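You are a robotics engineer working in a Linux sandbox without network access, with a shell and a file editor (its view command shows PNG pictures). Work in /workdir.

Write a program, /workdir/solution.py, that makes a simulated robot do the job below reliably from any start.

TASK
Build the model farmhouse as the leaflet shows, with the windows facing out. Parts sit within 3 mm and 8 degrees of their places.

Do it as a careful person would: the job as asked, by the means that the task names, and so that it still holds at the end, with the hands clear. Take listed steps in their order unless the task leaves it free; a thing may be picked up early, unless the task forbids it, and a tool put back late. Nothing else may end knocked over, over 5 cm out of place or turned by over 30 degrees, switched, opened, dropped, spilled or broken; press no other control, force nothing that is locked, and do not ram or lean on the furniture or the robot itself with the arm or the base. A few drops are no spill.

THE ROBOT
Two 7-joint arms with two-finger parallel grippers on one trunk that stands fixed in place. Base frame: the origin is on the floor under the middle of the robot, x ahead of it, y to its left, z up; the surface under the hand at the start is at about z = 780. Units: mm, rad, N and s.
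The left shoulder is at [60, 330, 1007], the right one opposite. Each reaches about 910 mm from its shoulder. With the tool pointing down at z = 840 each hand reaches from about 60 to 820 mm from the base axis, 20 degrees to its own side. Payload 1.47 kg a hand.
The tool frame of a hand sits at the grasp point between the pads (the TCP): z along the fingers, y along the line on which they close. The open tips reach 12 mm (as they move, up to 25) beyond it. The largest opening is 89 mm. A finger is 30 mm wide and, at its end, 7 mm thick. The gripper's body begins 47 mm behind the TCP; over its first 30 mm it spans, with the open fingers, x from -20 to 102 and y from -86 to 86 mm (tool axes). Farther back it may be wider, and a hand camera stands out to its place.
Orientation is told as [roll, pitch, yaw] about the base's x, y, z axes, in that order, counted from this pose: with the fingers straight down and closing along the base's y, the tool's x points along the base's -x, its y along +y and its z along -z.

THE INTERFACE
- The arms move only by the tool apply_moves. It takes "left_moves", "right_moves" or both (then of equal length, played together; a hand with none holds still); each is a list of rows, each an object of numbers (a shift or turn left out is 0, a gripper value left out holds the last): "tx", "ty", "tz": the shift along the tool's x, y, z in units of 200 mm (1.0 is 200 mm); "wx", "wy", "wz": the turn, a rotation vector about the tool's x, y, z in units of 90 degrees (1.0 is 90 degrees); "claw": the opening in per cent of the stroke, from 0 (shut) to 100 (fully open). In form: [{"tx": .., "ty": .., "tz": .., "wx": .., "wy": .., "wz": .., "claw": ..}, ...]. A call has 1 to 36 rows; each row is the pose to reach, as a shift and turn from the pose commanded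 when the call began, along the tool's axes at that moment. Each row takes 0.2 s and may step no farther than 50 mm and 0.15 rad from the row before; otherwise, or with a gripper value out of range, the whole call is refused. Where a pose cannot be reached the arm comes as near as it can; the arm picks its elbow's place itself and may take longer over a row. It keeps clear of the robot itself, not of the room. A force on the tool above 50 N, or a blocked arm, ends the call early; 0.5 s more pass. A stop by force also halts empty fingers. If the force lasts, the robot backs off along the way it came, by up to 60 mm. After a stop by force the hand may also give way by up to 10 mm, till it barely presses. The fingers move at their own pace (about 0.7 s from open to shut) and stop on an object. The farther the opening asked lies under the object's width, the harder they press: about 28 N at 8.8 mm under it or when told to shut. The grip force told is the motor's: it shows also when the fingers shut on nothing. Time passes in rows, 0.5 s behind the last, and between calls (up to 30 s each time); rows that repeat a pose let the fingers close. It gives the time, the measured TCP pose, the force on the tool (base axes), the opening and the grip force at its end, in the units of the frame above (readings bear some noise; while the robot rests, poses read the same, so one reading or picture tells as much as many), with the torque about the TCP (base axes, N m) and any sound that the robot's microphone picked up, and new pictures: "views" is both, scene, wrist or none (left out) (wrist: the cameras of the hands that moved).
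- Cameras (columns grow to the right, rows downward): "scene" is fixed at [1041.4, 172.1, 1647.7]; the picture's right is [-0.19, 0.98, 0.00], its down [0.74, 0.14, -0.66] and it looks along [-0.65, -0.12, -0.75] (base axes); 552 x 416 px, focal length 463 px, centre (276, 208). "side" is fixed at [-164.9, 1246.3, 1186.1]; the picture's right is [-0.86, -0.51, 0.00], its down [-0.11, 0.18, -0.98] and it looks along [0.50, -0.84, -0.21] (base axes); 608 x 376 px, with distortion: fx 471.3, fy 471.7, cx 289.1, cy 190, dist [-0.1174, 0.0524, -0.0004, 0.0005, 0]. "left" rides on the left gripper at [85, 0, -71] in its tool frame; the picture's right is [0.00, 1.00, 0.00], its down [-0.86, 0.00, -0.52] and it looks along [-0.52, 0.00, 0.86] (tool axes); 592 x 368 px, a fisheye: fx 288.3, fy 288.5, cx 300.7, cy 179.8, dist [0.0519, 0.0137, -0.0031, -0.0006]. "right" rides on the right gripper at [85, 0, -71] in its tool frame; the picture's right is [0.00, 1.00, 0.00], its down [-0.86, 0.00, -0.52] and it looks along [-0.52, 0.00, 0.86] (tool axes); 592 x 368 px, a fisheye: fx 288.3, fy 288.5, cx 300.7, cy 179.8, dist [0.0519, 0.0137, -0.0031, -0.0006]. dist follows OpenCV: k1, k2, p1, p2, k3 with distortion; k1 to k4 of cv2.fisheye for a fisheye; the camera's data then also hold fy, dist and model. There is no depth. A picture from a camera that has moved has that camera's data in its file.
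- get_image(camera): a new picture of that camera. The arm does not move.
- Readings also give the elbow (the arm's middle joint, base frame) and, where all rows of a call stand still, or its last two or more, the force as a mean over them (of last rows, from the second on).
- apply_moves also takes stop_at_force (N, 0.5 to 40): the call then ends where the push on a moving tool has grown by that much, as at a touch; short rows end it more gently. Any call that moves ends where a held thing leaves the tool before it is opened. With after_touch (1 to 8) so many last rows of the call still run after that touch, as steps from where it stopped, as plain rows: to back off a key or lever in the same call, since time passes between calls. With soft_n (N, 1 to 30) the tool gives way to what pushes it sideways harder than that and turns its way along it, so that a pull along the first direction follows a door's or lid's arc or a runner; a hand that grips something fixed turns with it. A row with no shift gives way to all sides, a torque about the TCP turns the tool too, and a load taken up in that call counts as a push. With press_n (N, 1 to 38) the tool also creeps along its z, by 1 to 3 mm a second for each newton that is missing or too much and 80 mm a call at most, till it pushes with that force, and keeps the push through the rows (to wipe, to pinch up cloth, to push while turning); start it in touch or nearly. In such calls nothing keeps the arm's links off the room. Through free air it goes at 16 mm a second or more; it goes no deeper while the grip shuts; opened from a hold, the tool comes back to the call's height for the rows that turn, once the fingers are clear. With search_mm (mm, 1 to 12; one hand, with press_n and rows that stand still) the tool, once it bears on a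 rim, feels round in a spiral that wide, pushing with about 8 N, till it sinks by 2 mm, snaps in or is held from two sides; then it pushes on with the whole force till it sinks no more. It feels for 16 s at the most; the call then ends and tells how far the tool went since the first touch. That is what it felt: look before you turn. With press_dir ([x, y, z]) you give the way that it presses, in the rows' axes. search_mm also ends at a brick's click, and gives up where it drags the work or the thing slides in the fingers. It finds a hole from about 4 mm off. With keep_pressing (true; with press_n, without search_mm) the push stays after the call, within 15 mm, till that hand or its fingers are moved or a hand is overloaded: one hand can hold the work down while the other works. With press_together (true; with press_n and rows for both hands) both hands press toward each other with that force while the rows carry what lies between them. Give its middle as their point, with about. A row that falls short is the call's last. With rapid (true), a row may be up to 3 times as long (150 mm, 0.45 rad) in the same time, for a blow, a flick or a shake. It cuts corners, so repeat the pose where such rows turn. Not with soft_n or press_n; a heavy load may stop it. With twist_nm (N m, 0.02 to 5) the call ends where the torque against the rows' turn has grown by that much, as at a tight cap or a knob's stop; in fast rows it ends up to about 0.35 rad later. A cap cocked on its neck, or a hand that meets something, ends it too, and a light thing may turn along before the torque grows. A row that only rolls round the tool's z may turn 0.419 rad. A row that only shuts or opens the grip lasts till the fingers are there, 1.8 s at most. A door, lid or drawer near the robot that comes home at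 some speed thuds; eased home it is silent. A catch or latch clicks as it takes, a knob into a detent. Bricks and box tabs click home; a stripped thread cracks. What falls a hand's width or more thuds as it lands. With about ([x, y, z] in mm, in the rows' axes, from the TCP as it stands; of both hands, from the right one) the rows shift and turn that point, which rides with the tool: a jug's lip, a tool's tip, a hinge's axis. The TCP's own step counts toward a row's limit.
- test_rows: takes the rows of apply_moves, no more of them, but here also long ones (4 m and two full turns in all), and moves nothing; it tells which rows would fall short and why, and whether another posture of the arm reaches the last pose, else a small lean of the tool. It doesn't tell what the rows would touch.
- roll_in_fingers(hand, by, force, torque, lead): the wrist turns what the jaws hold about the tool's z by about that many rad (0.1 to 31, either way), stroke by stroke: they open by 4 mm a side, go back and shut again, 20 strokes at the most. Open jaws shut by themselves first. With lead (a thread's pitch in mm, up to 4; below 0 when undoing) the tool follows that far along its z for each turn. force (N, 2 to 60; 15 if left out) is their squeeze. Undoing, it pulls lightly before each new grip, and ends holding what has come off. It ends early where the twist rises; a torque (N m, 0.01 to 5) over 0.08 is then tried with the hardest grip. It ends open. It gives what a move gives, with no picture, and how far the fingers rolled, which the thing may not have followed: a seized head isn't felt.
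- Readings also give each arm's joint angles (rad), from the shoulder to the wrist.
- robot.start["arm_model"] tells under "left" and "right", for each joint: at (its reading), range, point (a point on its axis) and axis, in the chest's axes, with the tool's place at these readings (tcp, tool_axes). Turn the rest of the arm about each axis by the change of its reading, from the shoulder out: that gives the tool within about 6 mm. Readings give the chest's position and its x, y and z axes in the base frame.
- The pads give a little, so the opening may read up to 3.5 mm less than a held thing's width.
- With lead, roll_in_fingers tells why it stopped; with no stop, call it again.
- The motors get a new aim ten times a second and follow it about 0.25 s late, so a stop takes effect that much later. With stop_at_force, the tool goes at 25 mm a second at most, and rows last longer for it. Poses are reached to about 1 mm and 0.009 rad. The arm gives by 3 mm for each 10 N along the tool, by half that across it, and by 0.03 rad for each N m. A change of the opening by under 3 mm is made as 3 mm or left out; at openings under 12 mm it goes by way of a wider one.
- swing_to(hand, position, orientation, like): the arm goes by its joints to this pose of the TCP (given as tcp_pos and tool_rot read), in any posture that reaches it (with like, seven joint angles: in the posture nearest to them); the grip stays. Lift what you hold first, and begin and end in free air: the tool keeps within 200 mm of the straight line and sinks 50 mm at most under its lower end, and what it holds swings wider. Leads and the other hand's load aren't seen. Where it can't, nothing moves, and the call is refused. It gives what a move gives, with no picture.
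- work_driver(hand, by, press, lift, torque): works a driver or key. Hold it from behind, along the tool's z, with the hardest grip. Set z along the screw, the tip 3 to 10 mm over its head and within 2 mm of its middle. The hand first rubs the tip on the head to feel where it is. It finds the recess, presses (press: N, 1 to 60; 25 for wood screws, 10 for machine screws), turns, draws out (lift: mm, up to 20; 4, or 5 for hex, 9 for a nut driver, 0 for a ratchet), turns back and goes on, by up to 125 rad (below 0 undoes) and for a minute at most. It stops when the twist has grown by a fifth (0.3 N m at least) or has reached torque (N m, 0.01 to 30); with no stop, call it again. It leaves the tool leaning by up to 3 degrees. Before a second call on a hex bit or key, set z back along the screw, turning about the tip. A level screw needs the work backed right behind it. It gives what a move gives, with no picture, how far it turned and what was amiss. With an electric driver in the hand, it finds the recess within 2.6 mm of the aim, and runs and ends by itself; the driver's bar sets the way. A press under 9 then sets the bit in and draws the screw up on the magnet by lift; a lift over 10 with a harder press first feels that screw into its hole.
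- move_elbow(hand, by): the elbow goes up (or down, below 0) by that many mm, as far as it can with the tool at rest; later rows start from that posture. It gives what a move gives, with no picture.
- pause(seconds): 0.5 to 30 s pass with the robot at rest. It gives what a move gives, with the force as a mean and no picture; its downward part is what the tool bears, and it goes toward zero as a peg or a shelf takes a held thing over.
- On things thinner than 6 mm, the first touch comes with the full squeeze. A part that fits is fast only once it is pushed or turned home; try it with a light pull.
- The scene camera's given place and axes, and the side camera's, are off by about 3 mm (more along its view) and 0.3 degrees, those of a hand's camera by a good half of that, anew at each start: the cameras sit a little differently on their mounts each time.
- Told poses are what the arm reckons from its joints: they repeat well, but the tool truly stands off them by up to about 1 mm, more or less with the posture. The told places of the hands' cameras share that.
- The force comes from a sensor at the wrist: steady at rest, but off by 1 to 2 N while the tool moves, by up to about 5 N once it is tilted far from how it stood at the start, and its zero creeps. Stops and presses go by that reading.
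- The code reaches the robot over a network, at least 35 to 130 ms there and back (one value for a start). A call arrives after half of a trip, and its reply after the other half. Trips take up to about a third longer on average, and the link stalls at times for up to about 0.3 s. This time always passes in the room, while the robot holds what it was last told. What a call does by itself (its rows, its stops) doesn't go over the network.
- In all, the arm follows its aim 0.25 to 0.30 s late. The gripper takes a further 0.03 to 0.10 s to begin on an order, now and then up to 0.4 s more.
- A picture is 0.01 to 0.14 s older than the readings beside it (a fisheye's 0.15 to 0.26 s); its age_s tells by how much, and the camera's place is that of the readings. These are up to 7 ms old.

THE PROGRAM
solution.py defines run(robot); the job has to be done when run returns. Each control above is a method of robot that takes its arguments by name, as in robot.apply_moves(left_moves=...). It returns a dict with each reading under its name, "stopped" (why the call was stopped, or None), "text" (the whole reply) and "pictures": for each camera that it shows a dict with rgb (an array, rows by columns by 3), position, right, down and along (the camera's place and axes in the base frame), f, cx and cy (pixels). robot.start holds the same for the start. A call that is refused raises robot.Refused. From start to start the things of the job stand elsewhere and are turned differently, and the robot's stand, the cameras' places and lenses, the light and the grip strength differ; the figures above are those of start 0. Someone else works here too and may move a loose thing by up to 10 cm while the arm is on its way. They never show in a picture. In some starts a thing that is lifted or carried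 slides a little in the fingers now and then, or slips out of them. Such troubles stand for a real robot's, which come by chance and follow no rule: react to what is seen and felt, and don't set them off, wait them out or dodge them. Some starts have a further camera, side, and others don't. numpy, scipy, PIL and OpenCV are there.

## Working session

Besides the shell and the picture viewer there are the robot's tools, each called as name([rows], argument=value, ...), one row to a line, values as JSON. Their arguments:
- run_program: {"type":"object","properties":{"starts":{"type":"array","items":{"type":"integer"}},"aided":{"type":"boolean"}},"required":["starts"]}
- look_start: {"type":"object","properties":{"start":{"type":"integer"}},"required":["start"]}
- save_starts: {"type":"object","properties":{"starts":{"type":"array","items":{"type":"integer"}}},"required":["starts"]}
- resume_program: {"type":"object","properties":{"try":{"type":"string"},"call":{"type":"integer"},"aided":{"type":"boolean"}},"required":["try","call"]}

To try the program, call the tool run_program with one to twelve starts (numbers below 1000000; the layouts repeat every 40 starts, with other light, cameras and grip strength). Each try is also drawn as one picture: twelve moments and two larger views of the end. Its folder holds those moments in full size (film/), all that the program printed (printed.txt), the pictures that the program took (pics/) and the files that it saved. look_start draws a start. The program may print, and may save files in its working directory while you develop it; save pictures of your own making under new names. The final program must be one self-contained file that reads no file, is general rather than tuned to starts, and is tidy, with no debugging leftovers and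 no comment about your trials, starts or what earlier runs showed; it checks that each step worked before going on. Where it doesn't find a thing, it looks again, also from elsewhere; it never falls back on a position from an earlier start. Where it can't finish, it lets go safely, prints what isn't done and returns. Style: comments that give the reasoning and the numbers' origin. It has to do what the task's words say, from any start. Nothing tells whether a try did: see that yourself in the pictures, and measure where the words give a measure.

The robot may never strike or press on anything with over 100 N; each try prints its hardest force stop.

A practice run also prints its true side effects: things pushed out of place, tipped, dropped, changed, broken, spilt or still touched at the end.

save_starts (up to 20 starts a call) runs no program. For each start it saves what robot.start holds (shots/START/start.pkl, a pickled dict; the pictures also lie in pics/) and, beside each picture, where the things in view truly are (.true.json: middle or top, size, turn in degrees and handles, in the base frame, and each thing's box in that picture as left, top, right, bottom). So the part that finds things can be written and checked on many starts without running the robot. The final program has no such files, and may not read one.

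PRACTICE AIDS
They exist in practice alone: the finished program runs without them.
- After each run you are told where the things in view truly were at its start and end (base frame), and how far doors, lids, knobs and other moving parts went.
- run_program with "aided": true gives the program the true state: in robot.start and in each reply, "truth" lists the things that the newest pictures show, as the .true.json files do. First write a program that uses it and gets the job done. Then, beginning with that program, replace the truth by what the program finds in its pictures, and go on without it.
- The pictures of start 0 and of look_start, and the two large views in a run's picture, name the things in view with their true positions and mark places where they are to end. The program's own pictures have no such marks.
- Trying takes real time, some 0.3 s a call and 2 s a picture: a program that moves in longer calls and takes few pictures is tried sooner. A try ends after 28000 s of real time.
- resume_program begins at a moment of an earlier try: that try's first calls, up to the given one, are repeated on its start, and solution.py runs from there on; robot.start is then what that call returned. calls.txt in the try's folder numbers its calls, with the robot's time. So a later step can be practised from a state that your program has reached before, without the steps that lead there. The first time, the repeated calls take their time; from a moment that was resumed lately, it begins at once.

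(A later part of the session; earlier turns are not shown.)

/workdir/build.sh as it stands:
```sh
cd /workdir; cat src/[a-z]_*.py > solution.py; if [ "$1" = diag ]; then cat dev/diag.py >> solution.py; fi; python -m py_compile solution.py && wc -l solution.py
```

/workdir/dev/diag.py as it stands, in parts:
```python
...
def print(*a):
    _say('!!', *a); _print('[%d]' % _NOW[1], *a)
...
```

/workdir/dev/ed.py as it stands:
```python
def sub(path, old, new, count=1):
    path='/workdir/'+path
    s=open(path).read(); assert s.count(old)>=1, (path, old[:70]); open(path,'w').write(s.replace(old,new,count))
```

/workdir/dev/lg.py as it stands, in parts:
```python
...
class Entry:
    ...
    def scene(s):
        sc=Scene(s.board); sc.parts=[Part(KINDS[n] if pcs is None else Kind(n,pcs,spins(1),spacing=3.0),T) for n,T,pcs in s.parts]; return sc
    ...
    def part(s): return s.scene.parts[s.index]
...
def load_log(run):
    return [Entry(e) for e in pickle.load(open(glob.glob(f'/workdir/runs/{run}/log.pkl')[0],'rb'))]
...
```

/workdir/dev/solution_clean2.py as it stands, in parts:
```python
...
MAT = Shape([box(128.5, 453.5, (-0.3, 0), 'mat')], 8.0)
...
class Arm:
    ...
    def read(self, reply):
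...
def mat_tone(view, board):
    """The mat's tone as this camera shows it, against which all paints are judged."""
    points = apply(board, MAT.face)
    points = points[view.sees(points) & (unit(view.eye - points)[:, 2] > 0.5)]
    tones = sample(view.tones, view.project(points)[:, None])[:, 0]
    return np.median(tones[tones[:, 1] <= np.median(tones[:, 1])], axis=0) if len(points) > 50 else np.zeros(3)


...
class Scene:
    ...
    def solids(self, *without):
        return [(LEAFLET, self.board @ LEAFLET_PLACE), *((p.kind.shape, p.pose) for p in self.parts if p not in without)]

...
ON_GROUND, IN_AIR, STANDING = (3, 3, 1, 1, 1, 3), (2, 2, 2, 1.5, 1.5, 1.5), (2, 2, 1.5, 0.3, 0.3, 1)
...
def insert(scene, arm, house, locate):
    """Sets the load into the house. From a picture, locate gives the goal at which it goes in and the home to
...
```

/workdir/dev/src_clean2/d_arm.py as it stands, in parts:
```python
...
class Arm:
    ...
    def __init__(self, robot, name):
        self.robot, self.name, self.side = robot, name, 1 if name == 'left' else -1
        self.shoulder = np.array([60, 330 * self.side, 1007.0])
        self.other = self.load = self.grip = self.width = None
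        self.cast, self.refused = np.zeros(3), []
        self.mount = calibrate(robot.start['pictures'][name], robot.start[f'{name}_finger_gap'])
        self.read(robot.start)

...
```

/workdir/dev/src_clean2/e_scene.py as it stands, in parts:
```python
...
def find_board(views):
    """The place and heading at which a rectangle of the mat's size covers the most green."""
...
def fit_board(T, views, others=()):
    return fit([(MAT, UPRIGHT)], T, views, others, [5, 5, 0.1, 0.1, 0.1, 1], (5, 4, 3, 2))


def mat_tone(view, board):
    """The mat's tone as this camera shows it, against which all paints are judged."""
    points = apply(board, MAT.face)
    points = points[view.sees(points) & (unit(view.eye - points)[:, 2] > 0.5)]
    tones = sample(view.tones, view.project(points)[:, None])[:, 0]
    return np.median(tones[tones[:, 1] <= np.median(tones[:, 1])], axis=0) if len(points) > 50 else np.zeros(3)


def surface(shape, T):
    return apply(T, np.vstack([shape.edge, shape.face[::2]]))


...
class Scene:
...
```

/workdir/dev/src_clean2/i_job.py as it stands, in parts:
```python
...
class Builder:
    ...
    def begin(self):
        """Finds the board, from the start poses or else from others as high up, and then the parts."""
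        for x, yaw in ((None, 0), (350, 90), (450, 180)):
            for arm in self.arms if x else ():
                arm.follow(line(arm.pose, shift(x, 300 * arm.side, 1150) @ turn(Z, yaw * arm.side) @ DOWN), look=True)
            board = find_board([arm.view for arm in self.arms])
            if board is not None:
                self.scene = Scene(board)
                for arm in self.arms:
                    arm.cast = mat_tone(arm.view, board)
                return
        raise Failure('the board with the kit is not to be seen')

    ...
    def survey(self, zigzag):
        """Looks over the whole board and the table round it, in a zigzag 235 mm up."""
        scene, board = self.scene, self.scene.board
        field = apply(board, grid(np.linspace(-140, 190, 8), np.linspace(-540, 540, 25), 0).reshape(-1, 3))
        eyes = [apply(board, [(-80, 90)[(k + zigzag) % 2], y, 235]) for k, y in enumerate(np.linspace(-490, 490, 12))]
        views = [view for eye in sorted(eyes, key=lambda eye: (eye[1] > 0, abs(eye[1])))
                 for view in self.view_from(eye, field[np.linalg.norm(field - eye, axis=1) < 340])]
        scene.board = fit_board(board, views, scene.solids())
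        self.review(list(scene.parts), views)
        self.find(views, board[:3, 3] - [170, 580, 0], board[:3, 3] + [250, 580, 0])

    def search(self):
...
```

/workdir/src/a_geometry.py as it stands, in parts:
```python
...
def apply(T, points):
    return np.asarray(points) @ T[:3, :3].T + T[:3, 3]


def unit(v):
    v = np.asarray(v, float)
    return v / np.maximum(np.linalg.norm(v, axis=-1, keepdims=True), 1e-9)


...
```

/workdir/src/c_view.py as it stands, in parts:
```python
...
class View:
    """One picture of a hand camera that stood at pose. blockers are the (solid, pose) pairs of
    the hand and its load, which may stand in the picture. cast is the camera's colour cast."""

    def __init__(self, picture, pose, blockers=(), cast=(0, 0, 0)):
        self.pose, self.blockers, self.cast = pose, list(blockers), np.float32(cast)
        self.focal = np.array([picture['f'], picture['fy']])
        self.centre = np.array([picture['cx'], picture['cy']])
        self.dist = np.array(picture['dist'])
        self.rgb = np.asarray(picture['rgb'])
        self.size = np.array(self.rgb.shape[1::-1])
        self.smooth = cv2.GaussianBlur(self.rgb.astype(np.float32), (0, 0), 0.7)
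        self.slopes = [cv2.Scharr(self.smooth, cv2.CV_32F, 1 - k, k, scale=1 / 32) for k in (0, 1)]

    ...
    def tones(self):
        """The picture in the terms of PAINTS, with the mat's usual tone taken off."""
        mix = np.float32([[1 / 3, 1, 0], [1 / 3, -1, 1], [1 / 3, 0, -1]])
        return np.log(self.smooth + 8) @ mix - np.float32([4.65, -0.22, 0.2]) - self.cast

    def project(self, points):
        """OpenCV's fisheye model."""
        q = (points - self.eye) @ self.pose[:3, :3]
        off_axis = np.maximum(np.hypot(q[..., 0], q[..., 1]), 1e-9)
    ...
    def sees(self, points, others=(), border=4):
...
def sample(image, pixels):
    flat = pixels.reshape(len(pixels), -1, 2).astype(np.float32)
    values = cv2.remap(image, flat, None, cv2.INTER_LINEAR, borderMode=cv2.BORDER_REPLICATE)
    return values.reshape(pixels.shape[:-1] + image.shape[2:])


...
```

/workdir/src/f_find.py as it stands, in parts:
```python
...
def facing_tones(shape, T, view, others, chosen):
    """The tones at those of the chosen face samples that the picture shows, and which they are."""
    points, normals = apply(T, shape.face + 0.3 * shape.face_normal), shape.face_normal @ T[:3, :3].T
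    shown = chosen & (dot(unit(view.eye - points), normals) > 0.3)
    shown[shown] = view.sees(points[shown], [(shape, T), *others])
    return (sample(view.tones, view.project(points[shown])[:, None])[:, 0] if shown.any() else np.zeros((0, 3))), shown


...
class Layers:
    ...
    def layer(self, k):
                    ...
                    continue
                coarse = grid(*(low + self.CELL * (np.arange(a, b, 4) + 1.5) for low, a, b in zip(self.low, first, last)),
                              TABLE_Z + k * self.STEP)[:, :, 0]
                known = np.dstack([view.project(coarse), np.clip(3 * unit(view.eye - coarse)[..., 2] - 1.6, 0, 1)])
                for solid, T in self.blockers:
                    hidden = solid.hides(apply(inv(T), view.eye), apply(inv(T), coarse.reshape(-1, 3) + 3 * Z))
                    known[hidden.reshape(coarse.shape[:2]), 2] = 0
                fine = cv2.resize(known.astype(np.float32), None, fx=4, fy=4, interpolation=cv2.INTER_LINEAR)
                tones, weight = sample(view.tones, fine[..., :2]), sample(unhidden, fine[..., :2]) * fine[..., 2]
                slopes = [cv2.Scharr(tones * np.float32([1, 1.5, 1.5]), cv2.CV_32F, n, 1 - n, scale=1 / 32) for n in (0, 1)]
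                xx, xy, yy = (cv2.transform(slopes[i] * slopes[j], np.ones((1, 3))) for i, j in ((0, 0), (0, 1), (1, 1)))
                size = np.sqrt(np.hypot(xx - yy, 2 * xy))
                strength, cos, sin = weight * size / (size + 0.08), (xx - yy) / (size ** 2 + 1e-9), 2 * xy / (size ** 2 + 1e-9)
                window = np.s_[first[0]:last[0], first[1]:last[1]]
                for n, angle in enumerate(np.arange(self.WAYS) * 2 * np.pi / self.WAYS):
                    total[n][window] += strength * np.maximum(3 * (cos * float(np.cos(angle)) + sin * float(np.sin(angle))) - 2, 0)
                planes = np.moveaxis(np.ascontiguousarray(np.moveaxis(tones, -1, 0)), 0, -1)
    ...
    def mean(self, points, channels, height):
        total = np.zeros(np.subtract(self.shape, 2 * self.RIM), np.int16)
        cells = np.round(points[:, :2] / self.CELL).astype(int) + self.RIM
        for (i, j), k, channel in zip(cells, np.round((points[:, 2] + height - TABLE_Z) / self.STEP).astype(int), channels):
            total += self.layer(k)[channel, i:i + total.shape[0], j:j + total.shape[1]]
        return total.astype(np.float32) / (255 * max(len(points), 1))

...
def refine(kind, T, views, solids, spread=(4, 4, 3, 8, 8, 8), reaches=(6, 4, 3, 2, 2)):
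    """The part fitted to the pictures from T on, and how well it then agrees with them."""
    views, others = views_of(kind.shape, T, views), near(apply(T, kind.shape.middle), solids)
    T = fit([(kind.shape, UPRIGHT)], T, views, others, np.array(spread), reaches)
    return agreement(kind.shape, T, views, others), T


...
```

```bash
cd /workdir && cat > /tmp/t2.py <<'E'
exec(open('/workdir/dev/lg.py').read().split("if __name__")[0])
cv2.setNumThreads(1)
for run in ('041_start2003','041_start2019','041_start2011','041_start38'):
    L=load_log(run)
    surv=[e for e in L if e.what=='find'][:12]
    casts={}
    for e in surv: casts.setdefault(tuple(e.cast),[]).append(mat_tone(e.view,e.board))
    d={k:np.median(v,0) for k,v in casts.items()}
    print(run,[(np.round(k,2),v.round(2)) for k,v in d.items()])
    rows=[]
    for e in L:
        if e.what=='confirm' and e.name not in ('house',None):
            a=refine(e.part.kind,e.part.pose,[e.view],e.scene.solids(e.part),ON_GROUND)[0]
            t=mat_tone(e.view,e.board)
            v=e.view; v.tones=v.tones-np.float32(d[tuple(e.cast)])
            b=refine(e.part.kind,e.part.pose,[v],e.scene.solids(e.part),ON_GROUND)[0]
            rows.append((e.name,a,b,t))
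    print(' '.join('%s %.2f>%.2f'%(n[:5],a,b) for n,a,b,t in rows)); print(np.mean([r[1:3] for r in rows],0), np.median([r[3] for r in rows],0).round(2))
E
python /tmp/t2.py
```

```text
041_start2003 [(array([0.29, 0.07, 0.01], dtype=float32), array([-0.35, -0.04,  0.01], dtype=float32)), (array([ 0.34,  0.11, -0.07], dtype=float32), array([-0.52, -0.11,  0.05], dtype=float32))]
troug 0.46>0.56 troug 0.57>0.62 troug 0.46>0.51 base 0.71>0.75 balco 0.53>0.63 long  0.46>0.59 long  0.41>0.60 long  0.66>0.66 long  0.47>0.61 long  0.40>0.54 long  0.61>0.71 short 0.56>0.60 short 0.65>0.71 windo 0.41>0.55 windo 0.29>0.39 windo 0.55>0.56 windo 0.38>0.53 windo 0.41>0.57 windo 0.62>0.63 short 0.62>0.66 short 0.61>0.74 long  0.45>0.60 long  0.44>0.61 long  0.62>0.61 long  0.46>0.64 long  0.45>0.58 long  0.00>0.00 long  0.59>0.59 short 0.35>0.63 short 0.35>0.59 short 0.61>0.70 short 0.33>0.66 short 0.36>0.72 short 0.63>0.71 gable 0.62>0.65 gable 0.66>0.73 roof 0.59>0.55 roof 0.67>0.61 roof 0.58>0.56 turre 0.38>0.41 chimn 0.46>0.61 spire 0.57>0.60 spire 0.56>0.64 spire 0.52>0.61
[0.50212559 0.59795078] [-0.25 -0.04  0.01]
041_start2019 [(array([ 0.09, -0.  , -0.04], dtype=float32), array([ 0.01, -0.01,  0.  ], dtype=float32)), (array([-0.03,  0.08,  0.  ], dtype=float32), array([-0.28, -0.01,  0.01], dtype=float32))]
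troug 0.53>0.53 base 0.76>0.76 balco 0.65>0.65 long  0.64>0.61 long  0.66>0.61 short 0.58>0.59 short 0.61>0.62 windo 0.61>0.55 windo 0.60>0.58 short 0.62>0.62 short 0.65>0.64 long  0.64>0.57 long  0.63>0.58 short 0.60>0.56 short 0.70>0.72 gable 0.72>0.71 gable 0.68>0.68 roof 0.70>0.69 turre 0.39>0.39 chimn 0.59>0.59 spire 0.61>0.61
[0.62711878 0.61132964] [-0.02 -0.01 -0.  ]
041_start2011 [(array([-0.06, -0.02, -0.01], dtype=float32), array([-0.08, -0.01, -0.  ], dtype=float32)), (array([0.01, 0.01, 0.  ], dtype=float32), array([-0.06,  0.  , -0.01], dtype=float32))]
troug 0.54>0.54 base 0.69>0.69 balco 0.05>0.05 balco 0.44>0.43 long  0.51>0.52 long  0.40>0.40 short 0.65>0.67 short 0.69>0.70 windo 0.61>0.61 windo 0.54>0.55 short 0.67>0.67 short 0.65>0.66 long  0.44>0.44 long  0.66>0.67 short 0.64>0.67 short 0.59>0.60 short 0.65>0.65 short 0.72>0.72 short 0.69>0.70 gable 0.68>0.69 gable 0.66>0.67 roof 0.73>0.72 turre 0.52>0.52 chimn 0.67>0.67 spire 0.72>0.71
[0.59128644 0.59696731] [-0.05  0.01 -0.01]
041_start38 [(array([-0.11, -0.  , -0.  ], dtype=float32), array([-0.09, -0.  , -0.  ], dtype=float32)), (array([-0.11, -0.01, -0.01], dtype=float32), array([-0.13, -0.01,  0.  ], dtype=float32))]
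troug 0.52>0.52 troug 0.31>0.30 troug 0.56>0.62 troug 0.50>0.48 base 0.66>0.69 balco 0.38>0.41 long  0.69>0.69 long  0.67>0.66 short 0.68>0.69 short 0.66>0.67 windo 0.61>0.60 windo 0.59>0.58 windo 0.59>0.59 short 0.68>0.68 short 0.56>0.56 long  0.67>0.67 long  0.67>0.66 long  0.66>0.63 short 0.65>0.64 short 0.71>0.72 gable 0.60>0.61 gable 0.53>0.52 roof 0.73>0.72 turre 0.49>0.48 chimn 0.73>0.73 chimn 0.67>0.65 spire 0.61>0.60
[0.60722934 0.60597087] [-0.08 -0.   -0.  ]
```

```bash
cd /workdir && python - <<'E'
import sys; sys.path.insert(0,'dev')
from ed import sub
sub('src/c_view.py','''cast is the camera's colour cast."""''','''cast is the camera's colour cast;
    all its pictures share that array, so that a better estimate also serves those already taken."""''')
sub('src/c_view.py','''self.pose, self.blockers, self.cast = pose, list(blockers), np.float32(cast)''','''self.pose, self.blockers, self.cast = pose, list(blockers), np.asarray(cast, np.float32)''')
sub('src/c_view.py','''np.float32([4.65, -0.22, 0.2]) - self.cast
''','''np.float32([4.65, -0.22, 0.2])

    def tones_at(self, points):
        return sample(self.tones, self.project(points)[:, None])[:, 0] - self.cast if len(points) else np.zeros((0, 3))
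''')
sub('src/d_arm.py','self.cast, self.refused = np.zeros(3), []','self.cast, self.refused = np.zeros(3, np.float32), []')
sub('src/f_find.py','''    return (sample(view.tones, view.project(points[shown])[:, None])[:, 0] if shown.any() else np.zeros((0, 3))), shown''','''    return view.tones_at(points[shown]), shown''')
sub('src/f_find.py','''tones, weight = sample(view.tones, fine[..., :2]), sample(unhidden''','''tones, weight = sample(view.tones, fine[..., :2]) - view.cast, sample(unhidden''')
s=open('src/e_scene.py').read()
i=s.index('def mat_tone'); j=s.index('def surface')
s=s[:i]+'''def learn_casts(arms, views, board):
    """All paints are judged against the mat's tone as each camera shows it. The less green half may be parts."""
    points = apply(board, MAT.face)
    for arm in arms:
        tones = np.vstack([np.zeros((0, 3)), *(view.tones_at(points[view.sees(points) & (unit(view.eye - points)[:, 2] > 0.5)])
                                               for view in views if view.cast is arm.cast)])
        if len(tones) > 50:
            arm.cast += np.median(tones[tones[:, 1] <= np.median(tones[:, 1])], axis=0)


'''+s[j:]
open('src/e_scene.py','w').write(s)
sub('src/i_job.py','''            board = find_board([arm.view for arm in self.arms])
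            if board is not None:
                self.scene = Scene(board)
                for arm in self.arms:
                    arm.cast = mat_tone(arm.view, board)
                return''','''            views = [arm.view for arm in self.arms]
            board = find_board(views)
            if board is not None:
                self.scene = Scene(board)
                learn_casts(self.arms, views, board)
                return''')
sub('src/i_job.py','''        scene.board = fit_board(board, views, scene.solids())
''','''        scene.board = fit_board(board, views, scene.solids())
        # The cameras set their exposure and colours by what they see, and these pictures are more like those to come.
        learn_casts(self.arms, views, scene.board)
''')
E
bash build.sh && python dev/lint.py
cat > /tmp/t3.py <<'E'
exec(open('/workdir/dev/lg.py').read().split("if __name__")[0])
cv2.setNumThreads(1)
class A: pass
for run in ('041_start2003','041_start2019','041_start2011','041_start38','041_start35','041_start2026'):
    L=load_log(run)
    surv=[e for e in L if e.what=='find'][:12]
    arms={}
    for e in L:
        k=tuple(e.cast)
        if k not in arms: arms[k]=A(); arms[k].cast=np.float32(k)
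        e.cast=arms[k].cast
    conf=[e for e in L if e.what=='confirm' and e.name not in ('house',None)]
    f=lambda: np.array([refine(e.part.kind,e.part.pose,[e.view],e.scene.solids(e.part),ON_GROUND)[0] for e in conf])
    a=f(); learn_casts(arms.values(),[e.view for e in surv],surv[0].board); b=f()
    print(run,[(np.round(k,2),x.cast.round(2)) for k,x in arms.items()],a.mean().round(3),b.mean().round(3),np.sort(a)[:4].round(2),np.sort(b)[:4].round(2))
E
python /tmp/t3.py
```

```text
2104 solution.py
longest line 153 | triple blanks 0
2075 print(trouble)
2088 print(trouble)
2102 print(f'Not done: {failure}. Still to be set in: {", ".join(kind.name for kind in builder.wanted)}.')
041_start2003 [(array([0.29, 0.07, 0.01], dtype=float32), array([-0.04,  0.03,  0.02], dtype=float32)), (array([ 0.34,  0.11, -0.07], dtype=float32), array([-0.21,  0.01, -0.02], dtype=float32))] 0.502 0.597 [0.   0.29 0.33 0.35] [0.   0.38 0.41 0.51]
041_start2019 [(array([ 0.09, -0.  , -0.04], dtype=float32), array([ 0.05, -0.01, -0.04], dtype=float32)), (array([-0.03,  0.08,  0.  ], dtype=float32), array([-0.3 ,  0.07,  0.01], dtype=float32))] 0.627 0.614 [0.39 0.53 0.58 0.59] [0.39 0.52 0.56 0.56]
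041_start2011 [(array([-0.06, -0.02, -0.01], dtype=float32), array([-0.16, -0.02, -0.01], dtype=float32)), (array([0.01, 0.01, 0.  ], dtype=float32), array([-0.04,  0.01, -0.  ], dtype=float32))] 0.591 0.597 [0.05 0.4  0.44 0.44] [0.05 0.4  0.43 0.44]
041_start38 [(array([-0.11, -0.  , -0.  ], dtype=float32), array([-0.17, -0.  , -0.  ], dtype=float32)), (array([-0.11, -0.01, -0.01], dtype=float32), array([-0.29, -0.02, -0.01], dtype=float32))] 0.607 0.605 [0.31 0.38 0.49 0.5 ] [0.3  0.42 0.48 0.48]
041_start35 [(array([-0.06, -0.03, -0.05], dtype=float32), array([-0.19, -0.03, -0.06], dtype=float32)), (array([-0.14,  0.03, -0.  ], dtype=float32), array([-0.26,  0.03, -0.  ], dtype=float32))] 0.613 0.606 [0.32 0.33 0.5  0.52] [0.33 0.35 0.47 0.54]
041_start2026 [(array([-0.04,  0.01,  0.01], dtype=float32), array([-0.11,  0.01,  0.01], dtype=float32)), (array([-0.21,  0.  ,  0.01], dtype=float32), array([-0.18,  0.01, -0.01], dtype=float32))] 0.581 0.587 [0.29 0.43 0.46 0.47] [0.3  0.44 0.46 0.47]
```

```bash
cd /workdir && python - <<'E'
import sys; sys.path.insert(0,'dev')
from ed import sub
sub('src/i_job.py','views = [arm.view for arm in self.arms]\n','views = [arm.view for arm in self.arms if arm.view]\n')
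E
sed -i 's/b=f()$/b=f()\n    for x in arms.values(): x.cast+=np.float32([0.08,0,0])\n    print(f().mean().round(3))/' /tmp/t3.py; python /tmp/t3.py | cut -c1-14,170-; cat dev/roofm2.py; cat dev/ring_tail.py dev/ringm.py dev/ends.py
```

```text
0.603
041_start2003 0.02], dtype=float32))] 0.502 0.597 [0.   0.29 0.33 0.35] [0.   0.38 0.41 0.51]
0.622
041_start2019 .07,  0.01], dtype=float32))] 0.627 0.614 [0.39 0.53 0.58 0.59] [0.39 0.52 0.56 0.56]
0.594
041_start2011 , -0.  ], dtype=float32))] 0.591 0.597 [0.05 0.4  0.44 0.44] [0.05 0.4  0.43 0.44]
0.609
041_start38 [(2, -0.01], dtype=float32))] 0.607 0.605 [0.31 0.38 0.49 0.5 ] [0.3  0.42 0.48 0.48]
0.612
041_start35 [(3, -0.  ], dtype=float32))] 0.613 0.606 [0.32 0.33 0.5  0.52] [0.33 0.35 0.47 0.54]
0.586
041_start2026 .01, -0.01], dtype=float32))] 0.581 0.587 [0.29 0.43 0.46 0.47] [0.3  0.44 0.46 0.47]
import sys; sys.path.insert(0,'/workdir/dev')
from roofm import *
def go2(d,x,y,yaw,last=14):
    H=shift(x,y,789)@turn(Z,yaw)@shift(0,14.2,0)
    views=[v for v in load(d,last) if np.linalg.norm((v.eye-H[:3,3])[:2])<230]
    place={BASE:UPRIGHT}; logs=[]
    for k,T in STEPS:
        if k in (ROOF,TURRET,CHIMNEY,SPIRE): place[k]=T
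        else: logs+=posed(T,k.shape.pieces)
    walls=Shape(logs,3.0)
    tw=lambda e:[*e[:3,3],*np.degrees(rotvec(e))]
    rb,rel=[],{TURRET:[],CHIMNEY:[],SPIRE:[]}
    for v in views:
        oth=[(ROOF.shape,H@place[ROOF]),(walls,H)]
        B=fit([(BASE.shape,UPRIGHT)],H,[v],oth,np.array([3,3,1,.1,.1,1]),(5,4,3,2,2))
        nb=len(visible_edges(BASE.shape,B,v,oth)[0])
        R=fit([(ROOF.shape,UPRIGHT)],B@place[ROOF],[v],[],np.array([3,3,1,.5,.5,2]),(7,5,3,2,2))
        nr=len(visible_edges(ROOF.shape,R,v,[])[0])
        if nr<100 or agreement(ROOF.shape,R,[v],[])<0.2: continue
        if nb>100: rb.append(tw(inv(B@place[ROOF])@R))
        for k in rel:
            G=R@inv(place[ROOF])@place[k]
            s,T=refine(k,G,[v],[(ROOF.shape,R)] if k is not SPIRE else [],(2,2,0.7,2,2,4))
            if s>0.3 and apart(T,G)[0]<5: rel[k].append(tw(inv(G)@T))
    E=nudge(UPRIGHT,np.r_[np.median(rb,0)[:3],np.radians(np.median(rb,0)[3:])])
    out=f'{d[5:]} roof {np.round(np.median(rb,0),1)[[0,1,2,5]]} n{len(rb)} |{np.linalg.norm(E[:3,3]):.1f}|'
    for k,r in rel.items():
        if not r: out+=f'  {k.name} -'; continue
        m=np.median(r,0); loc=inv(place[ROOF])@place[k]
        tot=(E@loc@shift(*m[:3]))[:3,3]-loc[:3,3]
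        out+=f'  {k.name} rel {np.linalg.norm(m[:3]):.1f} tot {np.linalg.norm(tot):.1f} ang {np.linalg.norm(m[3:]):.0f} n{len(r)}'
    print(out,flush=True)
if __name__=='__main__':
  for a in [('034_start30',501,-50,-90),('034_start31',510,3,80),('034_start32',401,-50,-90),('034_start33',401,-100,-90),('034_start34',401,-150,-90),('034_start35',542,-47,-90),
          ('035_start36',451,50,-90),('035_start37',501,0,-90),('035_start38',551,0,-90),('035_start39',480,-143,171.5)]:
    go2('runs/'+a[0],*a[1:])


CANDS = [(501,-50,-90),(510,3,80),(401,-50,-90),(401,-100,-90),(401,-150,-90),(542,-47,-90),(451,50,-90),(501,0,-90),(551,0,-90),(480,-143,171.5)]


def run(robot):
    cv2.setNumThreads(1)
    pics = {n: robot.get_image(camera=n)['pictures'][n] for n in ('left', 'right')}
    robot.start['pictures'] = pics
    b = Builder(robot)
    for arm in b.arms:
        arm.follow(line(arm.pose, shift(z=1150 - arm.pose[2, 3]) @ arm.pose))
    views = []
    for arm in b.arms:
        T = arm.pose.copy(); T[:3, 3] = [400, 250 * arm.side, 1150]
        arm.follow(line(arm.pose, T), gap=80, look=True)
    b.begin()
    place, pieces = {BASE: UPRIGHT}, list(BASE.shape.pieces)
    for k, T in STEPS:
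        place[k] = T
        pieces += posed(place[k], k.shape.pieces)
    kind = Kind('house', pieces, spins(1), spacing=3.0)
    fits = [refine(kind, shift(x, y, 789) @ turn(Z, a) @ shift(0, 14.2, 0), [arm.view for arm in b.arms], []) for x, y, a in CANDS]
    print([round(s, 2) for s, _ in fits])
    H = max(fits, key=first)[1]
    print(H)
    b.scene.parts.append(Part(kind, H))
    targets = apply(H, np.vstack([BASE.shape.edge[::40], grid([-20, 20], [-40, 30], [150, 190, 225]).reshape(-1, 3)]))
    eyes = [apply(H, apply(turn(Z, a), [r, 0, z])) for a in range(0, 360, 30) for r, z in ((190, 330), (220, 250))]
    for eye in sorted(eyes, key=lambda e: (e[1] > 0, e[0])):
        try:
            for arm in sorted(b.arms, key=lambda arm: -arm.side * eye[1]):
                b.scene.make_ready(arm)
                if b.scene.look(arm, eye, targets):
                    break
        except Trouble as t:
            print(t)
import sys; sys.path.insert(0,'/workdir/dev')
from roofm import *
def ring(d,orig,x,y,yaw,verbose=True):
    mount={n:calibrate(pic(f'{orig}/pics/000_{n}.png'),88.7) for n in ('left','right')}
    H=shift(x,y,789)@turn(Z,yaw)@shift(0,14.2,0)
    views=[]
    for f in sorted(glob.glob(d+'/pics/*.png')):
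        n='left' if 'left' in f else 'right' if 'right' in f else None
        if not n: continue
        c=pic(f); T=np.eye(4); T[:3,:3]=Rotation.from_matrix(np.array([c['right'],c['down'],c['along']]).T).as_matrix(); T[:3,3]=c['position']
        v=View(c,T@mount[n],[(hand_in_view(g),T@inv(CAMERA)) for g in (40,80)]); v.name=os.path.basename(f)
        if 150<np.linalg.norm((v.eye-H[:3,3])[:2])<235 and v.eye[2]<1130: views.append(v)
    place={BASE:UPRIGHT}; logs=[]
    for k,T in STEPS:
        if k in (ROOF,TURRET,CHIMNEY,SPIRE): place[k]=T
        else: logs+=posed(T,k.shape.pieces)
    walls=Shape(logs,3.0)
    tw=lambda e:[*e[:3,3],*np.degrees(rotvec(e))]
    # bundle: per-view camera shift from the base's edges, then each part across all views
    good=[]
    for v in views:
        oth=[(ROOF.shape,H@place[ROOF]),(walls,H)]
        B=fit([(BASE.shape,UPRIGHT)],H,[v],oth,np.array([3,3,2,.15,.15,.7]),(5,4,3,2,2))
        nb=len(visible_edges(BASE.shape,B,v,oth)[0])
        if nb>150:
            C=H@inv(B); v.pose=C@v.pose; v.blockers=[(s,C@T) for s,T in v.blockers]; good.append(v)
            if verbose: print('  ',v.name,np.round(apply(inv(H),v.eye)),nb,np.round(tw(inv(H)@B),1))
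    print(d,len(good),'views')
    cur={k:H@place[k] for k in (ROOF,TURRET,CHIMNEY,SPIRE)}
    for k in cur:
        oth=[(q.shape,T) for q,T in cur.items() if q is not k]
        cur[k]=T=fit([(k.shape,UPRIGHT)],cur[k],good,oth,np.array([4,4,3,3,3,4]),(7,5,3,2,2,2))
        m=shift(*k.shape.middle)
        e=inv(H@place[k]@m)@T@m
        print(f'   {k.name:8s}',np.round(tw(e),1),f'|{np.linalg.norm(e[:3,3]):.1f}|')
    return good,cur,H
if __name__=='__main__':
    ring(sys.argv[1],sys.argv[2],*map(float,sys.argv[3:6]))
import sys,glob,json,os
import numpy as np
from PIL import Image, ImageDraw
# ends.py RUN [starts]: last wrist picture (the spire's check) and the last film frame of each run
ds=sorted(glob.glob(f'/workdir/runs/{sys.argv[1]}_start*'),key=lambda d:int(d.split('start')[1]))
ds=[d for d in ds if len(sys.argv)<3 or d.split('start')[1] in sys.argv[2:]]
W,H=420,330; cols=4; o=Image.new('RGB',(W*cols,H*((len(ds)+cols-1)//cols)))
for k,d in enumerate(ds):
    f=sorted(glob.glob(d+'/pics/*.png'),key=lambda f:int(os.path.basename(f).split('_')[0]))[-1]
    im=Image.open(f).crop((296-W//2,368-H,296+W//2,368)); ImageDraw.Draw(im).text((3,3),d.split('/')[-1],fill=(255,255,0)); o.paste(im,(k%cols*W,k//cols*H))
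o.save('/tmp/a.png')
```

```bash
cd /workdir && bash build.sh && cp solution.py dev/solution_clean3.py && bash build.sh diag
```

```text
2104 solution.py
2280 solution.py
```

run_program(starts=[4023,5027,83,4,5015,5003,5036,5009])

```text
start 4023: the program ran to its end; ended at 1193 s after 575 calls; force stops 0; side effects: none; picture: runs/045_start4023/film.png
truly, at the start (base frame, mm): farmhouse base middle [451.0, -100.0, 817.0], turned -90.0 degrees; model balcony middle [322.0, -196.0, 800.0], turned -120.0 degrees; model water trough middle [318.0, -120.0, 798.0], turned -131.0 degrees; long beam middle [362.0, 335.0, 798.0], turned 0.0 degrees; long beam middle [362.0, 294.0, 798.0], turned 0.0 degrees; short beam middle [362.0, 171.0, 798.0], turned 0.0 degrees; short beam middle [332.0, 133.0, 798.0], turned 176.0 degrees; window beam middle [471.0, 285.0, 798.0], turned -90.0 degrees; window beam middle [459.0, 106.0, 798.0], turned 82.0 degrees; short beam middle [362.0, 89.0, 798.0], turned 0.0 degrees; short beam middle [322.0, -6.0, 798.0], turned 59.0 degrees; long beam middle [362.0, 253.0, 798.0], turned 0.0 degrees; long beam middle [362.0, 212.0, 798.0], turned 0.0 degrees; short beam middle [520.0, 285.0, 798.0], turned -90.0 degrees; short beam middle [548.0, 172.0, 798.0], turned -49.0 degrees; model gable middle [315.0, -475.0, 809.0], turned -90.0 degrees
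truly, at the end (base frame, mm): farmhouse base middle [450.0, -100.0, 817.0], turned -90.0 degrees; model balcony middle [406.0, -100.0, 848.0], turned -89.0 degrees; model water trough middle [412.0, -179.0, 805.0], turned -90.0 degrees; long beam middle [500.0, -100.0, 881.0], turned 90.0 degrees; long beam middle [428.0, -100.0, 881.0], turned -90.0 degrees; short beam middle [464.0, -54.0, 890.0], turned 0.0 degrees; short beam middle [464.0, -54.0, 873.0], turned 180.0 degrees; window beam middle [501.0, -100.0, 864.0], turned 90.0 degrees; window beam middle [428.0, -100.0, 864.0], turned -90.0 degrees; short beam middle [465.0, -54.0, 855.0], turned -1.0 degrees; short beam middle [465.0, -146.0, 855.0], turned 0.0 degrees; long beam middle [501.0, -100.0, 846.0], turned -90.0 degrees; long beam middle [429.0, -100.0, 846.0], turned 90.0 degrees; short beam middle [464.0, -146.0, 873.0], turned 180.0 degrees; short beam middle [464.0, -146.0, 890.0], turned 0.0 degrees; model gable middle [500.0, -99.0, 911.0], turned -90.0 degrees
[157] the window beam is no longer where it was
RING 21 views | roof -0.4 0.0 -0.4 =0.6 ang 0.4 | turret 0.1 -0.3 0.6 =0.6 ang 7.1 | chimney -0.1 0.8 -0.1 =0.8 ang 0.7 | spire -0.4 -0.6 0.5 =0.9 ang 0.8

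start 5027: the program ran to its end; ended at 1287 s after 611 calls; force stops 0; side effects: none; picture: runs/045_start5027/film.png
truly, at the start (base frame, mm): farmhouse base middle [401.0, 50.0, 817.0], turned -90.0 degrees; model balcony middle [409.0, -119.0, 800.0], turned 80.0 degrees; model water trough middle [238.0, -150.0, 798.0], turned -156.0 degrees; long beam middle [527.0, 452.0, 787.0], turned -87.0 degrees; long beam middle [277.0, 517.0, 797.0], turned -120.0 degrees; short beam middle [312.0, 321.0, 798.0], turned 0.0 degrees; short beam middle [312.0, 280.0, 798.0], turned 0.0 degrees; window beam middle [421.0, 435.0, 798.0], turned -90.0 degrees; window beam middle [421.0, 270.0, 798.0], turned -90.0 degrees; short beam middle [312.0, 239.0, 798.0], turned 0.0 degrees; short beam middle [312.0, 198.0, 798.0], turned 0.0 degrees; long beam middle [312.0, 403.0, 798.0], turned 0.0 degrees; long beam middle [244.0, 105.0, 798.0], turned -88.0 degrees; short beam middle [470.0, 435.0, 798.0], turned -90.0 degrees; short beam middle [470.0, 270.0, 798.0], turned -90.0 degrees; model gable middle [358.0, -346.0, 809.0], turned -97.0 degrees
truly, at the end (base frame, mm): farmhouse base middle [401.0, 51.0, 817.0], turned -90.0 degrees; model balcony middle [357.0, 51.0, 848.0], turned -91.0 degrees; model water trough middle [363.0, -29.0, 805.0], turned -90.0 degrees; long beam middle [451.0, 51.0, 881.0], turned -90.0 degrees; long beam middle [379.0, 51.0, 881.0], turned -90.0 degrees; short beam middle [416.0, 97.0, 890.0], turned 0.0 degrees; short beam middle [416.0, 4.0, 890.0], turned 0.0 degrees; window beam middle [379.0, 51.0, 864.0], turned -90.0 degrees; window beam middle [452.0, 51.0, 864.0], turned 90.0 degrees;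 short beam middle [415.0, 97.0, 873.0], turned 0.0 degrees; short beam middle [415.0, 5.0, 873.0], turned 0.0 degrees; long beam middle [452.0, 51.0, 846.0], turned -90.0 degrees; long beam middle [379.0, 51.0, 846.0], turned -90.0 degrees; short beam middle [416.0, 5.0, 855.0], turned 180.0 degrees; short beam middle [415.0, 97.0, 855.0], turned -180.0 degrees; model gable middle [452.0, 50.0, 911.0], turned -90.0 degrees
RING 21 views | roof 0.6 0.9 -0.2 =1.1 ang 0.3 | turret -0.1 1.2 1.1 =1.7 ang 0.5 | chimney 0.5 0.4 0.3 =0.7 ang 0.2 | spire -0.2 0.8 1.0 =1.3 ang 1.3

start 83: the program ran to its end; ended at 1471 s after 729 calls; force stops 0; side effects: none; picture: runs/045_start83/film.png
truly, at the start (base frame, mm): farmhouse base middle [701.0, -100.0, 817.0], turned -90.0 degrees; model balcony middle [568.0, -219.0, 800.0], turned -156.0 degrees; model water trough middle [788.0, -331.0, 798.0], turned -178.0 degrees; long beam middle [612.0, 335.0, 798.0], turned 0.0 degrees; long beam middle [612.0, 294.0, 798.0], turned 0.0 degrees; short beam middle [612.0, 171.0, 798.0], turned 0.0 degrees; short beam middle [588.0, -54.0, 798.0], turned -109.0 degrees; window beam middle [721.0, 285.0, 798.0], turned -90.0 degrees; window beam middle [721.0, 120.0, 798.0], turned -90.0 degrees; short beam middle [616.0, 58.0, 798.0], turned 47.0 degrees; short beam middle [540.0, -5.0, 798.0], turned -89.0 degrees; long beam middle [612.0, 253.0, 798.0], turned 0.0 degrees; long beam middle [612.0, 212.0, 798.0], turned 0.0 degrees; short beam middle [783.0, 336.0, 798.0], turned -80.0 degrees; short beam middle [770.0, 120.0, 798.0], turned -90.0 degrees; model gable middle [565.0, -475.0, 809.0], turned -90.0 degrees
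truly, at the end (base frame, mm): farmhouse base middle [701.0, -100.0, 817.0], turned -90.0 degrees; model balcony middle [657.0, -99.0, 848.0], turned -88.0 degrees; model water trough middle [663.0, -180.0, 805.0], turned -90.0 degrees; long beam middle [751.0, -100.0, 881.0], turned -90.0 degrees; long beam middle [679.0, -100.0, 846.0], turned 90.0 degrees; short beam middle [715.0, -53.0, 873.0], turned 0.0 degrees; short beam middle [716.0, -146.0, 873.0], turned -180.0 degrees; window beam middle [679.0, -99.0, 864.0], turned -90.0 degrees; window beam middle [752.0, -100.0, 864.0], turned 90.0 degrees; short beam middle [715.0, -146.0, 855.0], turned 0.0 degrees; short beam middle [716.0, -54.0, 855.0], turned 180.0 degrees; long beam middle [751.0, -100.0, 846.0], turned 90.0 degrees; long beam middle [679.0, -100.0, 881.0], turned -90.0 degrees; short beam middle [715.0, -146.0, 890.0], turned -180.0 degrees; short beam middle [714.0, -54.0, 890.0], turned -180.0 degrees; model gable middle [679.0, -100.0, 911.0], turned -90.0 degrees
[538] the house is no longer where it was
RING 18 views | roof 0.3 0.5 -0.4 =0.7 ang 0.3 | turret 0.3 -0.0 0.6 =0.7 ang 0.7 | chimney 0.6 1.1 -0.1 =1.2 ang 0.2 | spire 0.0 0.4 0.7 =0.8 ang 1.2

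start 4: the program ran to its end; ended at 1199 s after 593 calls; force stops 0; side effects: none; picture: runs/045_start4/film.png
truly, at the start (base frame, mm): farmhouse base middle [443.0, 9.0, 817.0], turned -90.0 degrees; model balcony middle [291.0, -5.0, 800.0], turned -91.0 degrees; model water trough middle [326.0, 30.0, 798.0], turned -27.0 degrees; long beam middle [360.0, 485.0, 787.0], turned -5.0 degrees; long beam middle [352.0, 403.0, 798.0], turned 0.0 degrees; short beam middle [353.0, 280.0, 798.0], turned 0.0 degrees; short beam middle [353.0, 239.0, 798.0], turned 0.0 degrees; window beam middle [461.0, 394.0, 798.0], turned -90.0 degrees; window beam middle [462.0, 229.0, 798.0], turned -90.0 degrees; short beam middle [353.0, 198.0, 798.0], turned 0.0 degrees; short beam middle [324.0, 141.0, 798.0], turned 4.0 degrees; long beam middle [352.0, 362.0, 798.0], turned 0.0 degrees; long beam middle [352.0, 321.0, 798.0], turned 0.0 degrees; short beam middle [549.0, 426.0, 798.0], turned -161.0 degrees; short beam middle [557.0, 235.0, 796.0], turned -167.0 degrees; model gable middle [441.0, -236.0, 809.0], turned -180.0 degrees
truly, at the end (base frame, mm): farmhouse base middle [443.0, 9.0, 817.0], turned -90.0 degrees; model balcony middle [399.0, 9.0, 848.0], turned -90.0 degrees; model water trough middle [405.0, -71.0, 805.0], turned -90.0 degrees; long beam middle [493.0, 9.0, 881.0], turned 90.0 degrees; long beam middle [421.0, 10.0, 846.0], turned -90.0 degrees; short beam middle [458.0, -37.0, 890.0], turned 0.0 degrees; short beam middle [456.0, 56.0, 873.0], turned 0.0 degrees; window beam middle [493.0, 10.0, 864.0], turned 90.0 degrees; window beam middle [420.0, 10.0, 864.0], turned -90.0 degrees; short beam middle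 [457.0, 56.0, 855.0], turned 0.0 degrees; short beam middle [457.0, -36.0, 855.0], turned 0.0 degrees; long beam middle [493.0, 10.0, 846.0], turned -89.0 degrees; long beam middle [421.0, 9.0, 881.0], turned -90.0 degrees; short beam middle [457.0, 55.0, 890.0], turned -180.0 degrees; short beam middle [457.0, -36.0, 873.0], turned -180.0 degrees; model gable middle [493.0, 9.0, 911.0], turned -90.0 degrees
[427] the roof is no longer where it was
RING 21 views | roof 0.1 -0.7 -0.4 =0.8 ang 0.1 | turret -0.4 -0.8 0.6 =1.1 ang 8.0 | chimney 0.5 -0.7 -0.1 =0.9 ang 0.6 | spire -1.0 -0.4 0.7 =1.3 ang 3.2

start 5015: the program ran to its end; ended at 1074 s after 558 calls; force stops 0; side effects: none; picture: runs/045_start5015/film.png
truly, at the start (base frame, mm): farmhouse base middle [401.0, 0.0, 817.0], turned -90.0 degrees; model balcony middle [374.0, -222.0, 800.0], turned 164.0 degrees; model water trough middle [273.0, -95.0, 798.0], turned 87.0 degrees; long beam middle [312.0, 435.0, 798.0], turned 0.0 degrees; long beam middle [312.0, 394.0, 798.0], turned 0.0 degrees; short beam middle [312.0, 271.0, 798.0], turned 0.0 degrees; short beam middle [312.0, 230.0, 798.0], turned 0.0 degrees; window beam middle [417.0, 428.0, 798.0], turned -82.0 degrees; window beam middle [421.0, 220.0, 798.0], turned -90.0 degrees; short beam middle [312.0, 189.0, 798.0], turned 0.0 degrees; short beam middle [402.0, 126.0, 798.0], turned -1.0 degrees; long beam middle [312.0, 353.0, 798.0], turned 0.0 degrees; long beam middle [312.0, 312.0, 798.0], turned 0.0 degrees; short beam middle [496.0, 403.0, 798.0], turned 51.0 degrees; short beam middle [465.0, 240.0, 798.0], turned 72.0 degrees; model gable middle [246.0, -240.0, 809.0], turned -87.0 degrees
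truly, at the end (base frame, mm): farmhouse base middle [401.0, 0.0, 817.0], turned -90.0 degrees; model balcony middle [357.0, 0.0, 848.0], turned -90.0 degrees; model water trough middle [363.0, -80.0, 805.0], turned 90.0 degrees; long beam middle [451.0, 0.0, 846.0], turned -90.0 degrees; long beam middle [451.0, 1.0, 881.0], turned -90.0 degrees; short beam middle [415.0, -46.0, 890.0], turned 0.0 degrees; short beam middle [415.0, 47.0, 873.0], turned 1.0 degrees; window beam middle [452.0, 1.0, 864.0], turned 90.0 degrees; window beam middle [378.0, 0.0, 864.0], turned -90.0 degrees; short beam middle [415.0, -46.0, 873.0], turned 1.0 degrees; short beam middle [415.0, 46.0, 890.0], turned 0.0 degrees; long beam middle [379.0, 0.0, 881.0], turned -90.0 degrees; long beam middle [379.0, 1.0, 846.0], turned -90.0 degrees; short beam middle [415.0, -46.0, 855.0], turned 0.0 degrees; short beam middle [415.0, 46.0, 855.0], turned 0.0 degrees; model gable middle [378.0, 1.0, 911.0], turned -90.0 degrees
RING 21 views | roof -0.8 -1.9 -0.6 =2.2 ang 0.2 | turret -0.5 -2.2 1.0 =2.4 ang 0.5 | chimney -0.2 -1.4 -0.2 =1.4 ang 1.1 | spire 0.0 -2.0 0.5 =2.1 ang 1.0

start 5003: the program ran to its end; ended at 1087 s after 308 calls; force stops 0; side effects: none; picture: runs/045_start5003/film.png
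truly, at the start (base frame, mm): farmhouse base middle [701.0, -100.0, 817.0], turned -90.0 degrees; model balcony middle [568.0, -219.0, 800.0], turned -156.0 degrees; model water trough middle [788.0, -331.0, 798.0], turned -178.0 degrees; long beam middle [612.0, 335.0, 798.0], turned 0.0 degrees; long beam middle [612.0, 294.0, 798.0], turned 0.0 degrees; short beam middle [612.0, 171.0, 798.0], turned 0.0 degrees; short beam middle [588.0, -54.0, 798.0], turned -109.0 degrees; window beam middle [721.0, 285.0, 798.0], turned -90.0 degrees; window beam middle [721.0, 120.0, 798.0], turned -90.0 degrees; short beam middle [616.0, 58.0, 798.0], turned 47.0 degrees; short beam middle [540.0, -5.0, 798.0], turned -89.0 degrees; long beam middle [612.0, 253.0, 798.0], turned 0.0 degrees; long beam middle [612.0, 212.0, 798.0], turned 0.0 degrees; short beam middle [783.0, 336.0, 798.0], turned -80.0 degrees; short beam middle [770.0, 120.0, 798.0], turned -90.0 degrees; model gable middle [565.0, -475.0, 809.0], turned -90.0 degrees
truly, at the end (base frame, mm): farmhouse base middle [701.0, -100.0, 817.0], turned -90.0 degrees; model balcony middle [568.0, -219.0, 800.0], turned -156.0 degrees; model water trough middle [788.0, -331.0, 798.0], turned -178.0 degrees; long beam middle [612.0, 335.0, 798.0], turned 0.0 degrees; long beam middle [612.0, 294.0, 798.0], turned 0.0 degrees; short beam middle [612.0, 171.0, 798.0], turned 0.0 degrees; short beam middle [588.0, -54.0, 798.0], turned -109.0 degrees; window beam middle [721.0, 285.0, 798.0], turned -90.0 degrees; window beam middle [721.0, 120.0, 798.0], turned -90.0 degrees; short beam middle [616.0, 58.0, 798.0], turned 47.0 degrees; short beam middle [540.0, -5.0, 798.0], turned -89.0 degrees; long beam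 middle [612.0, 253.0, 798.0], turned 0.0 degrees; long beam middle [612.0, 212.0, 798.0], turned 0.0 degrees; short beam middle [783.0, 336.0, 798.0], turned -80.0 degrees; short beam middle [770.0, 120.0, 798.0], turned -90.0 degrees; model gable middle [565.0, -475.0, 809.0], turned -90.0 degrees
[47] the trough is no longer where it was
[58] no way was found to bring a trough to its place
[306] Not done: the trough could not be set in. Still to be set in: trough, balcony, long beam, long beam, short beam, short beam, window beam, window beam, short beam, short beam, long beam, long beam, short beam, short beam, gable, gable, roof, turret, chimney, spire.

start 5036: the program ran to its end; ended at 1155 s after 564 calls; force stops 0; side effects: none; picture: runs/045_start5036/film.png
truly, at the start (base frame, mm): farmhouse base middle [451.0, 50.0, 817.0], turned -90.0 degrees; model balcony middle [289.0, -67.0, 800.0], turned 78.0 degrees; model water trough middle [514.0, -194.0, 798.0], turned 114.0 degrees; long beam middle [362.0, 485.0, 798.0], turned 0.0 degrees; long beam middle [362.0, 444.0, 798.0], turned 0.0 degrees; short beam middle [362.0, 321.0, 798.0], turned 0.0 degrees; short beam middle [382.0, 281.0, 798.0], turned 169.0 degrees; window beam middle [471.0, 435.0, 798.0], turned -90.0 degrees; window beam middle [471.0, 270.0, 798.0], turned -90.0 degrees; short beam middle [333.0, 195.0, 798.0], turned -175.0 degrees; short beam middle [568.0, 405.0, 794.0], turned -76.0 degrees; long beam middle [362.0, 403.0, 798.0], turned 0.0 degrees; long beam middle [362.0, 362.0, 798.0], turned 0.0 degrees; short beam middle [520.0, 435.0, 798.0], turned -90.0 degrees; short beam middle [520.0, 270.0, 798.0], turned -90.0 degrees; model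 gable middle [394.0, -161.0, 809.0], turned -9.0 degrees
truly, at the end (base frame, mm): farmhouse base middle [451.0, 50.0, 817.0], turned -90.0 degrees; model balcony middle [407.0, 50.0, 848.0], turned -89.0 degrees; model water trough middle [414.0, -30.0, 805.0], turned 90.0 degrees; long beam middle [430.0, 50.0, 846.0], turned -90.0 degrees; long beam middle [502.0, 50.0, 846.0], turned -90.0 degrees; short beam middle [465.0, 4.0, 890.0], turned 0.0 degrees; short beam middle [466.0, 96.0, 873.0], turned 180.0 degrees; window beam middle [502.0, 50.0, 864.0], turned 90.0 degrees; window beam middle [429.0, 50.0, 864.0], turned -90.0 degrees; short beam middle [465.0, 4.0, 873.0], turned 180.0 degrees; short beam middle [465.0, 96.0, 890.0], turned -180.0 degrees; long beam middle [429.0, 50.0, 881.0], turned -90.0 degrees; long beam middle [501.0, 50.0, 881.0], turned -90.0 degrees; short beam middle [466.0, 4.0, 855.0], turned 180.0 degrees; short beam middle [466.0, 96.0, 855.0], turned 0.0 degrees; model gable middle [429.0, 50.0, 911.0], turned -90.0 degrees
[185] the left arm was stopped on its way (stopped in row 5 (left hand): the held thing left the tool; the commanded pose is now the measured one)
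RING 21 views | roof 0.1 -0.9 -0.4 =1.0 ang 0.2 | turret -0.1 -0.7 1.0 =1.2 ang 2.7 | chimney -0.1 -1.0 -0.2 =1.1 ang 0.8 | spire 0.7 -0.5 0.8 =1.2 ang 1.4

start 5009: the program ran to its end; ended at 1094 s after 539 calls; force stops 0; side effects: none; picture: runs/045_start5009/film.png
truly, at the start (base frame, mm): farmhouse base middle [401.0, 50.0, 817.0], turned -90.0 degrees; model balcony middle [449.0, -77.0, 800.0], turned -171.0 degrees; model water trough middle [454.0, 182.0, 798.0], turned 95.0 degrees; long beam middle [312.0, 485.0, 798.0], turned 0.0 degrees; long beam middle [312.0, 444.0, 798.0], turned 0.0 degrees; short beam middle [481.0, 357.0, 798.0], turned -178.0 degrees; short beam middle [286.0, 287.0, 798.0], turned 176.0 degrees; window beam middle [405.0, 480.0, 798.0], turned 96.0 degrees; window beam middle [421.0, 270.0, 798.0], turned -90.0 degrees; short beam middle [312.0, 239.0, 798.0], turned 0.0 degrees; short beam middle [312.0, 198.0, 798.0], turned 0.0 degrees; long beam middle [312.0, 403.0, 798.0], turned 0.0 degrees; long beam middle [312.0, 362.0, 798.0], turned 0.0 degrees; short beam middle [514.0, 510.0, 797.0], turned -168.0 degrees; short beam middle [515.0, 271.0, 796.0], turned 10.0 degrees; model gable middle [265.0, -325.0, 809.0], turned -90.0 degrees
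truly, at the end (base frame, mm): farmhouse base middle [401.0, 50.0, 817.0], turned -90.0 degrees; model balcony middle [357.0, 51.0, 848.0], turned -88.0 degrees; model water trough middle [363.0, -29.0, 805.0], turned 90.0 degrees; long beam middle [379.0, 50.0, 881.0], turned -90.0 degrees; long beam middle [379.0, 50.0, 846.0], turned -90.0 degrees; short beam middle [415.0, 4.0, 890.0], turned -180.0 degrees; short beam middle [416.0, 4.0, 873.0], turned -180.0 degrees; window beam middle [452.0, 50.0, 864.0], turned 90.0 degrees; window beam middle [379.0, 50.0, 864.0], turned -90.0 degrees; short beam middle [415.0, 96.0, 855.0], turned 0.0 degrees; short beam middle [416.0, 4.0, 855.0], turned 0.0 degrees; long beam middle [451.0, 50.0, 846.0], turned -90.0 degrees; long beam middle [451.0, 50.0, 881.0], turned -90.0 degrees; short beam middle [415.0, 96.0, 890.0], turned -180.0 degrees; short beam middle [415.0, 96.0, 873.0], turned 0.0 degrees; model gable middle [452.0, 50.0, 911.0], turned -90.0 degrees
RING 21 views | roof 0.2 0.3 -0.4 =0.6 ang 0.1 | turret -0.1 0.2 0.9 =1.0 ang 7.6 | chimney 0.4 0.1 0.0 =0.4 ang 0.6 | spire 0.0 -0.2 0.7 =0.7 ang 1.1
```

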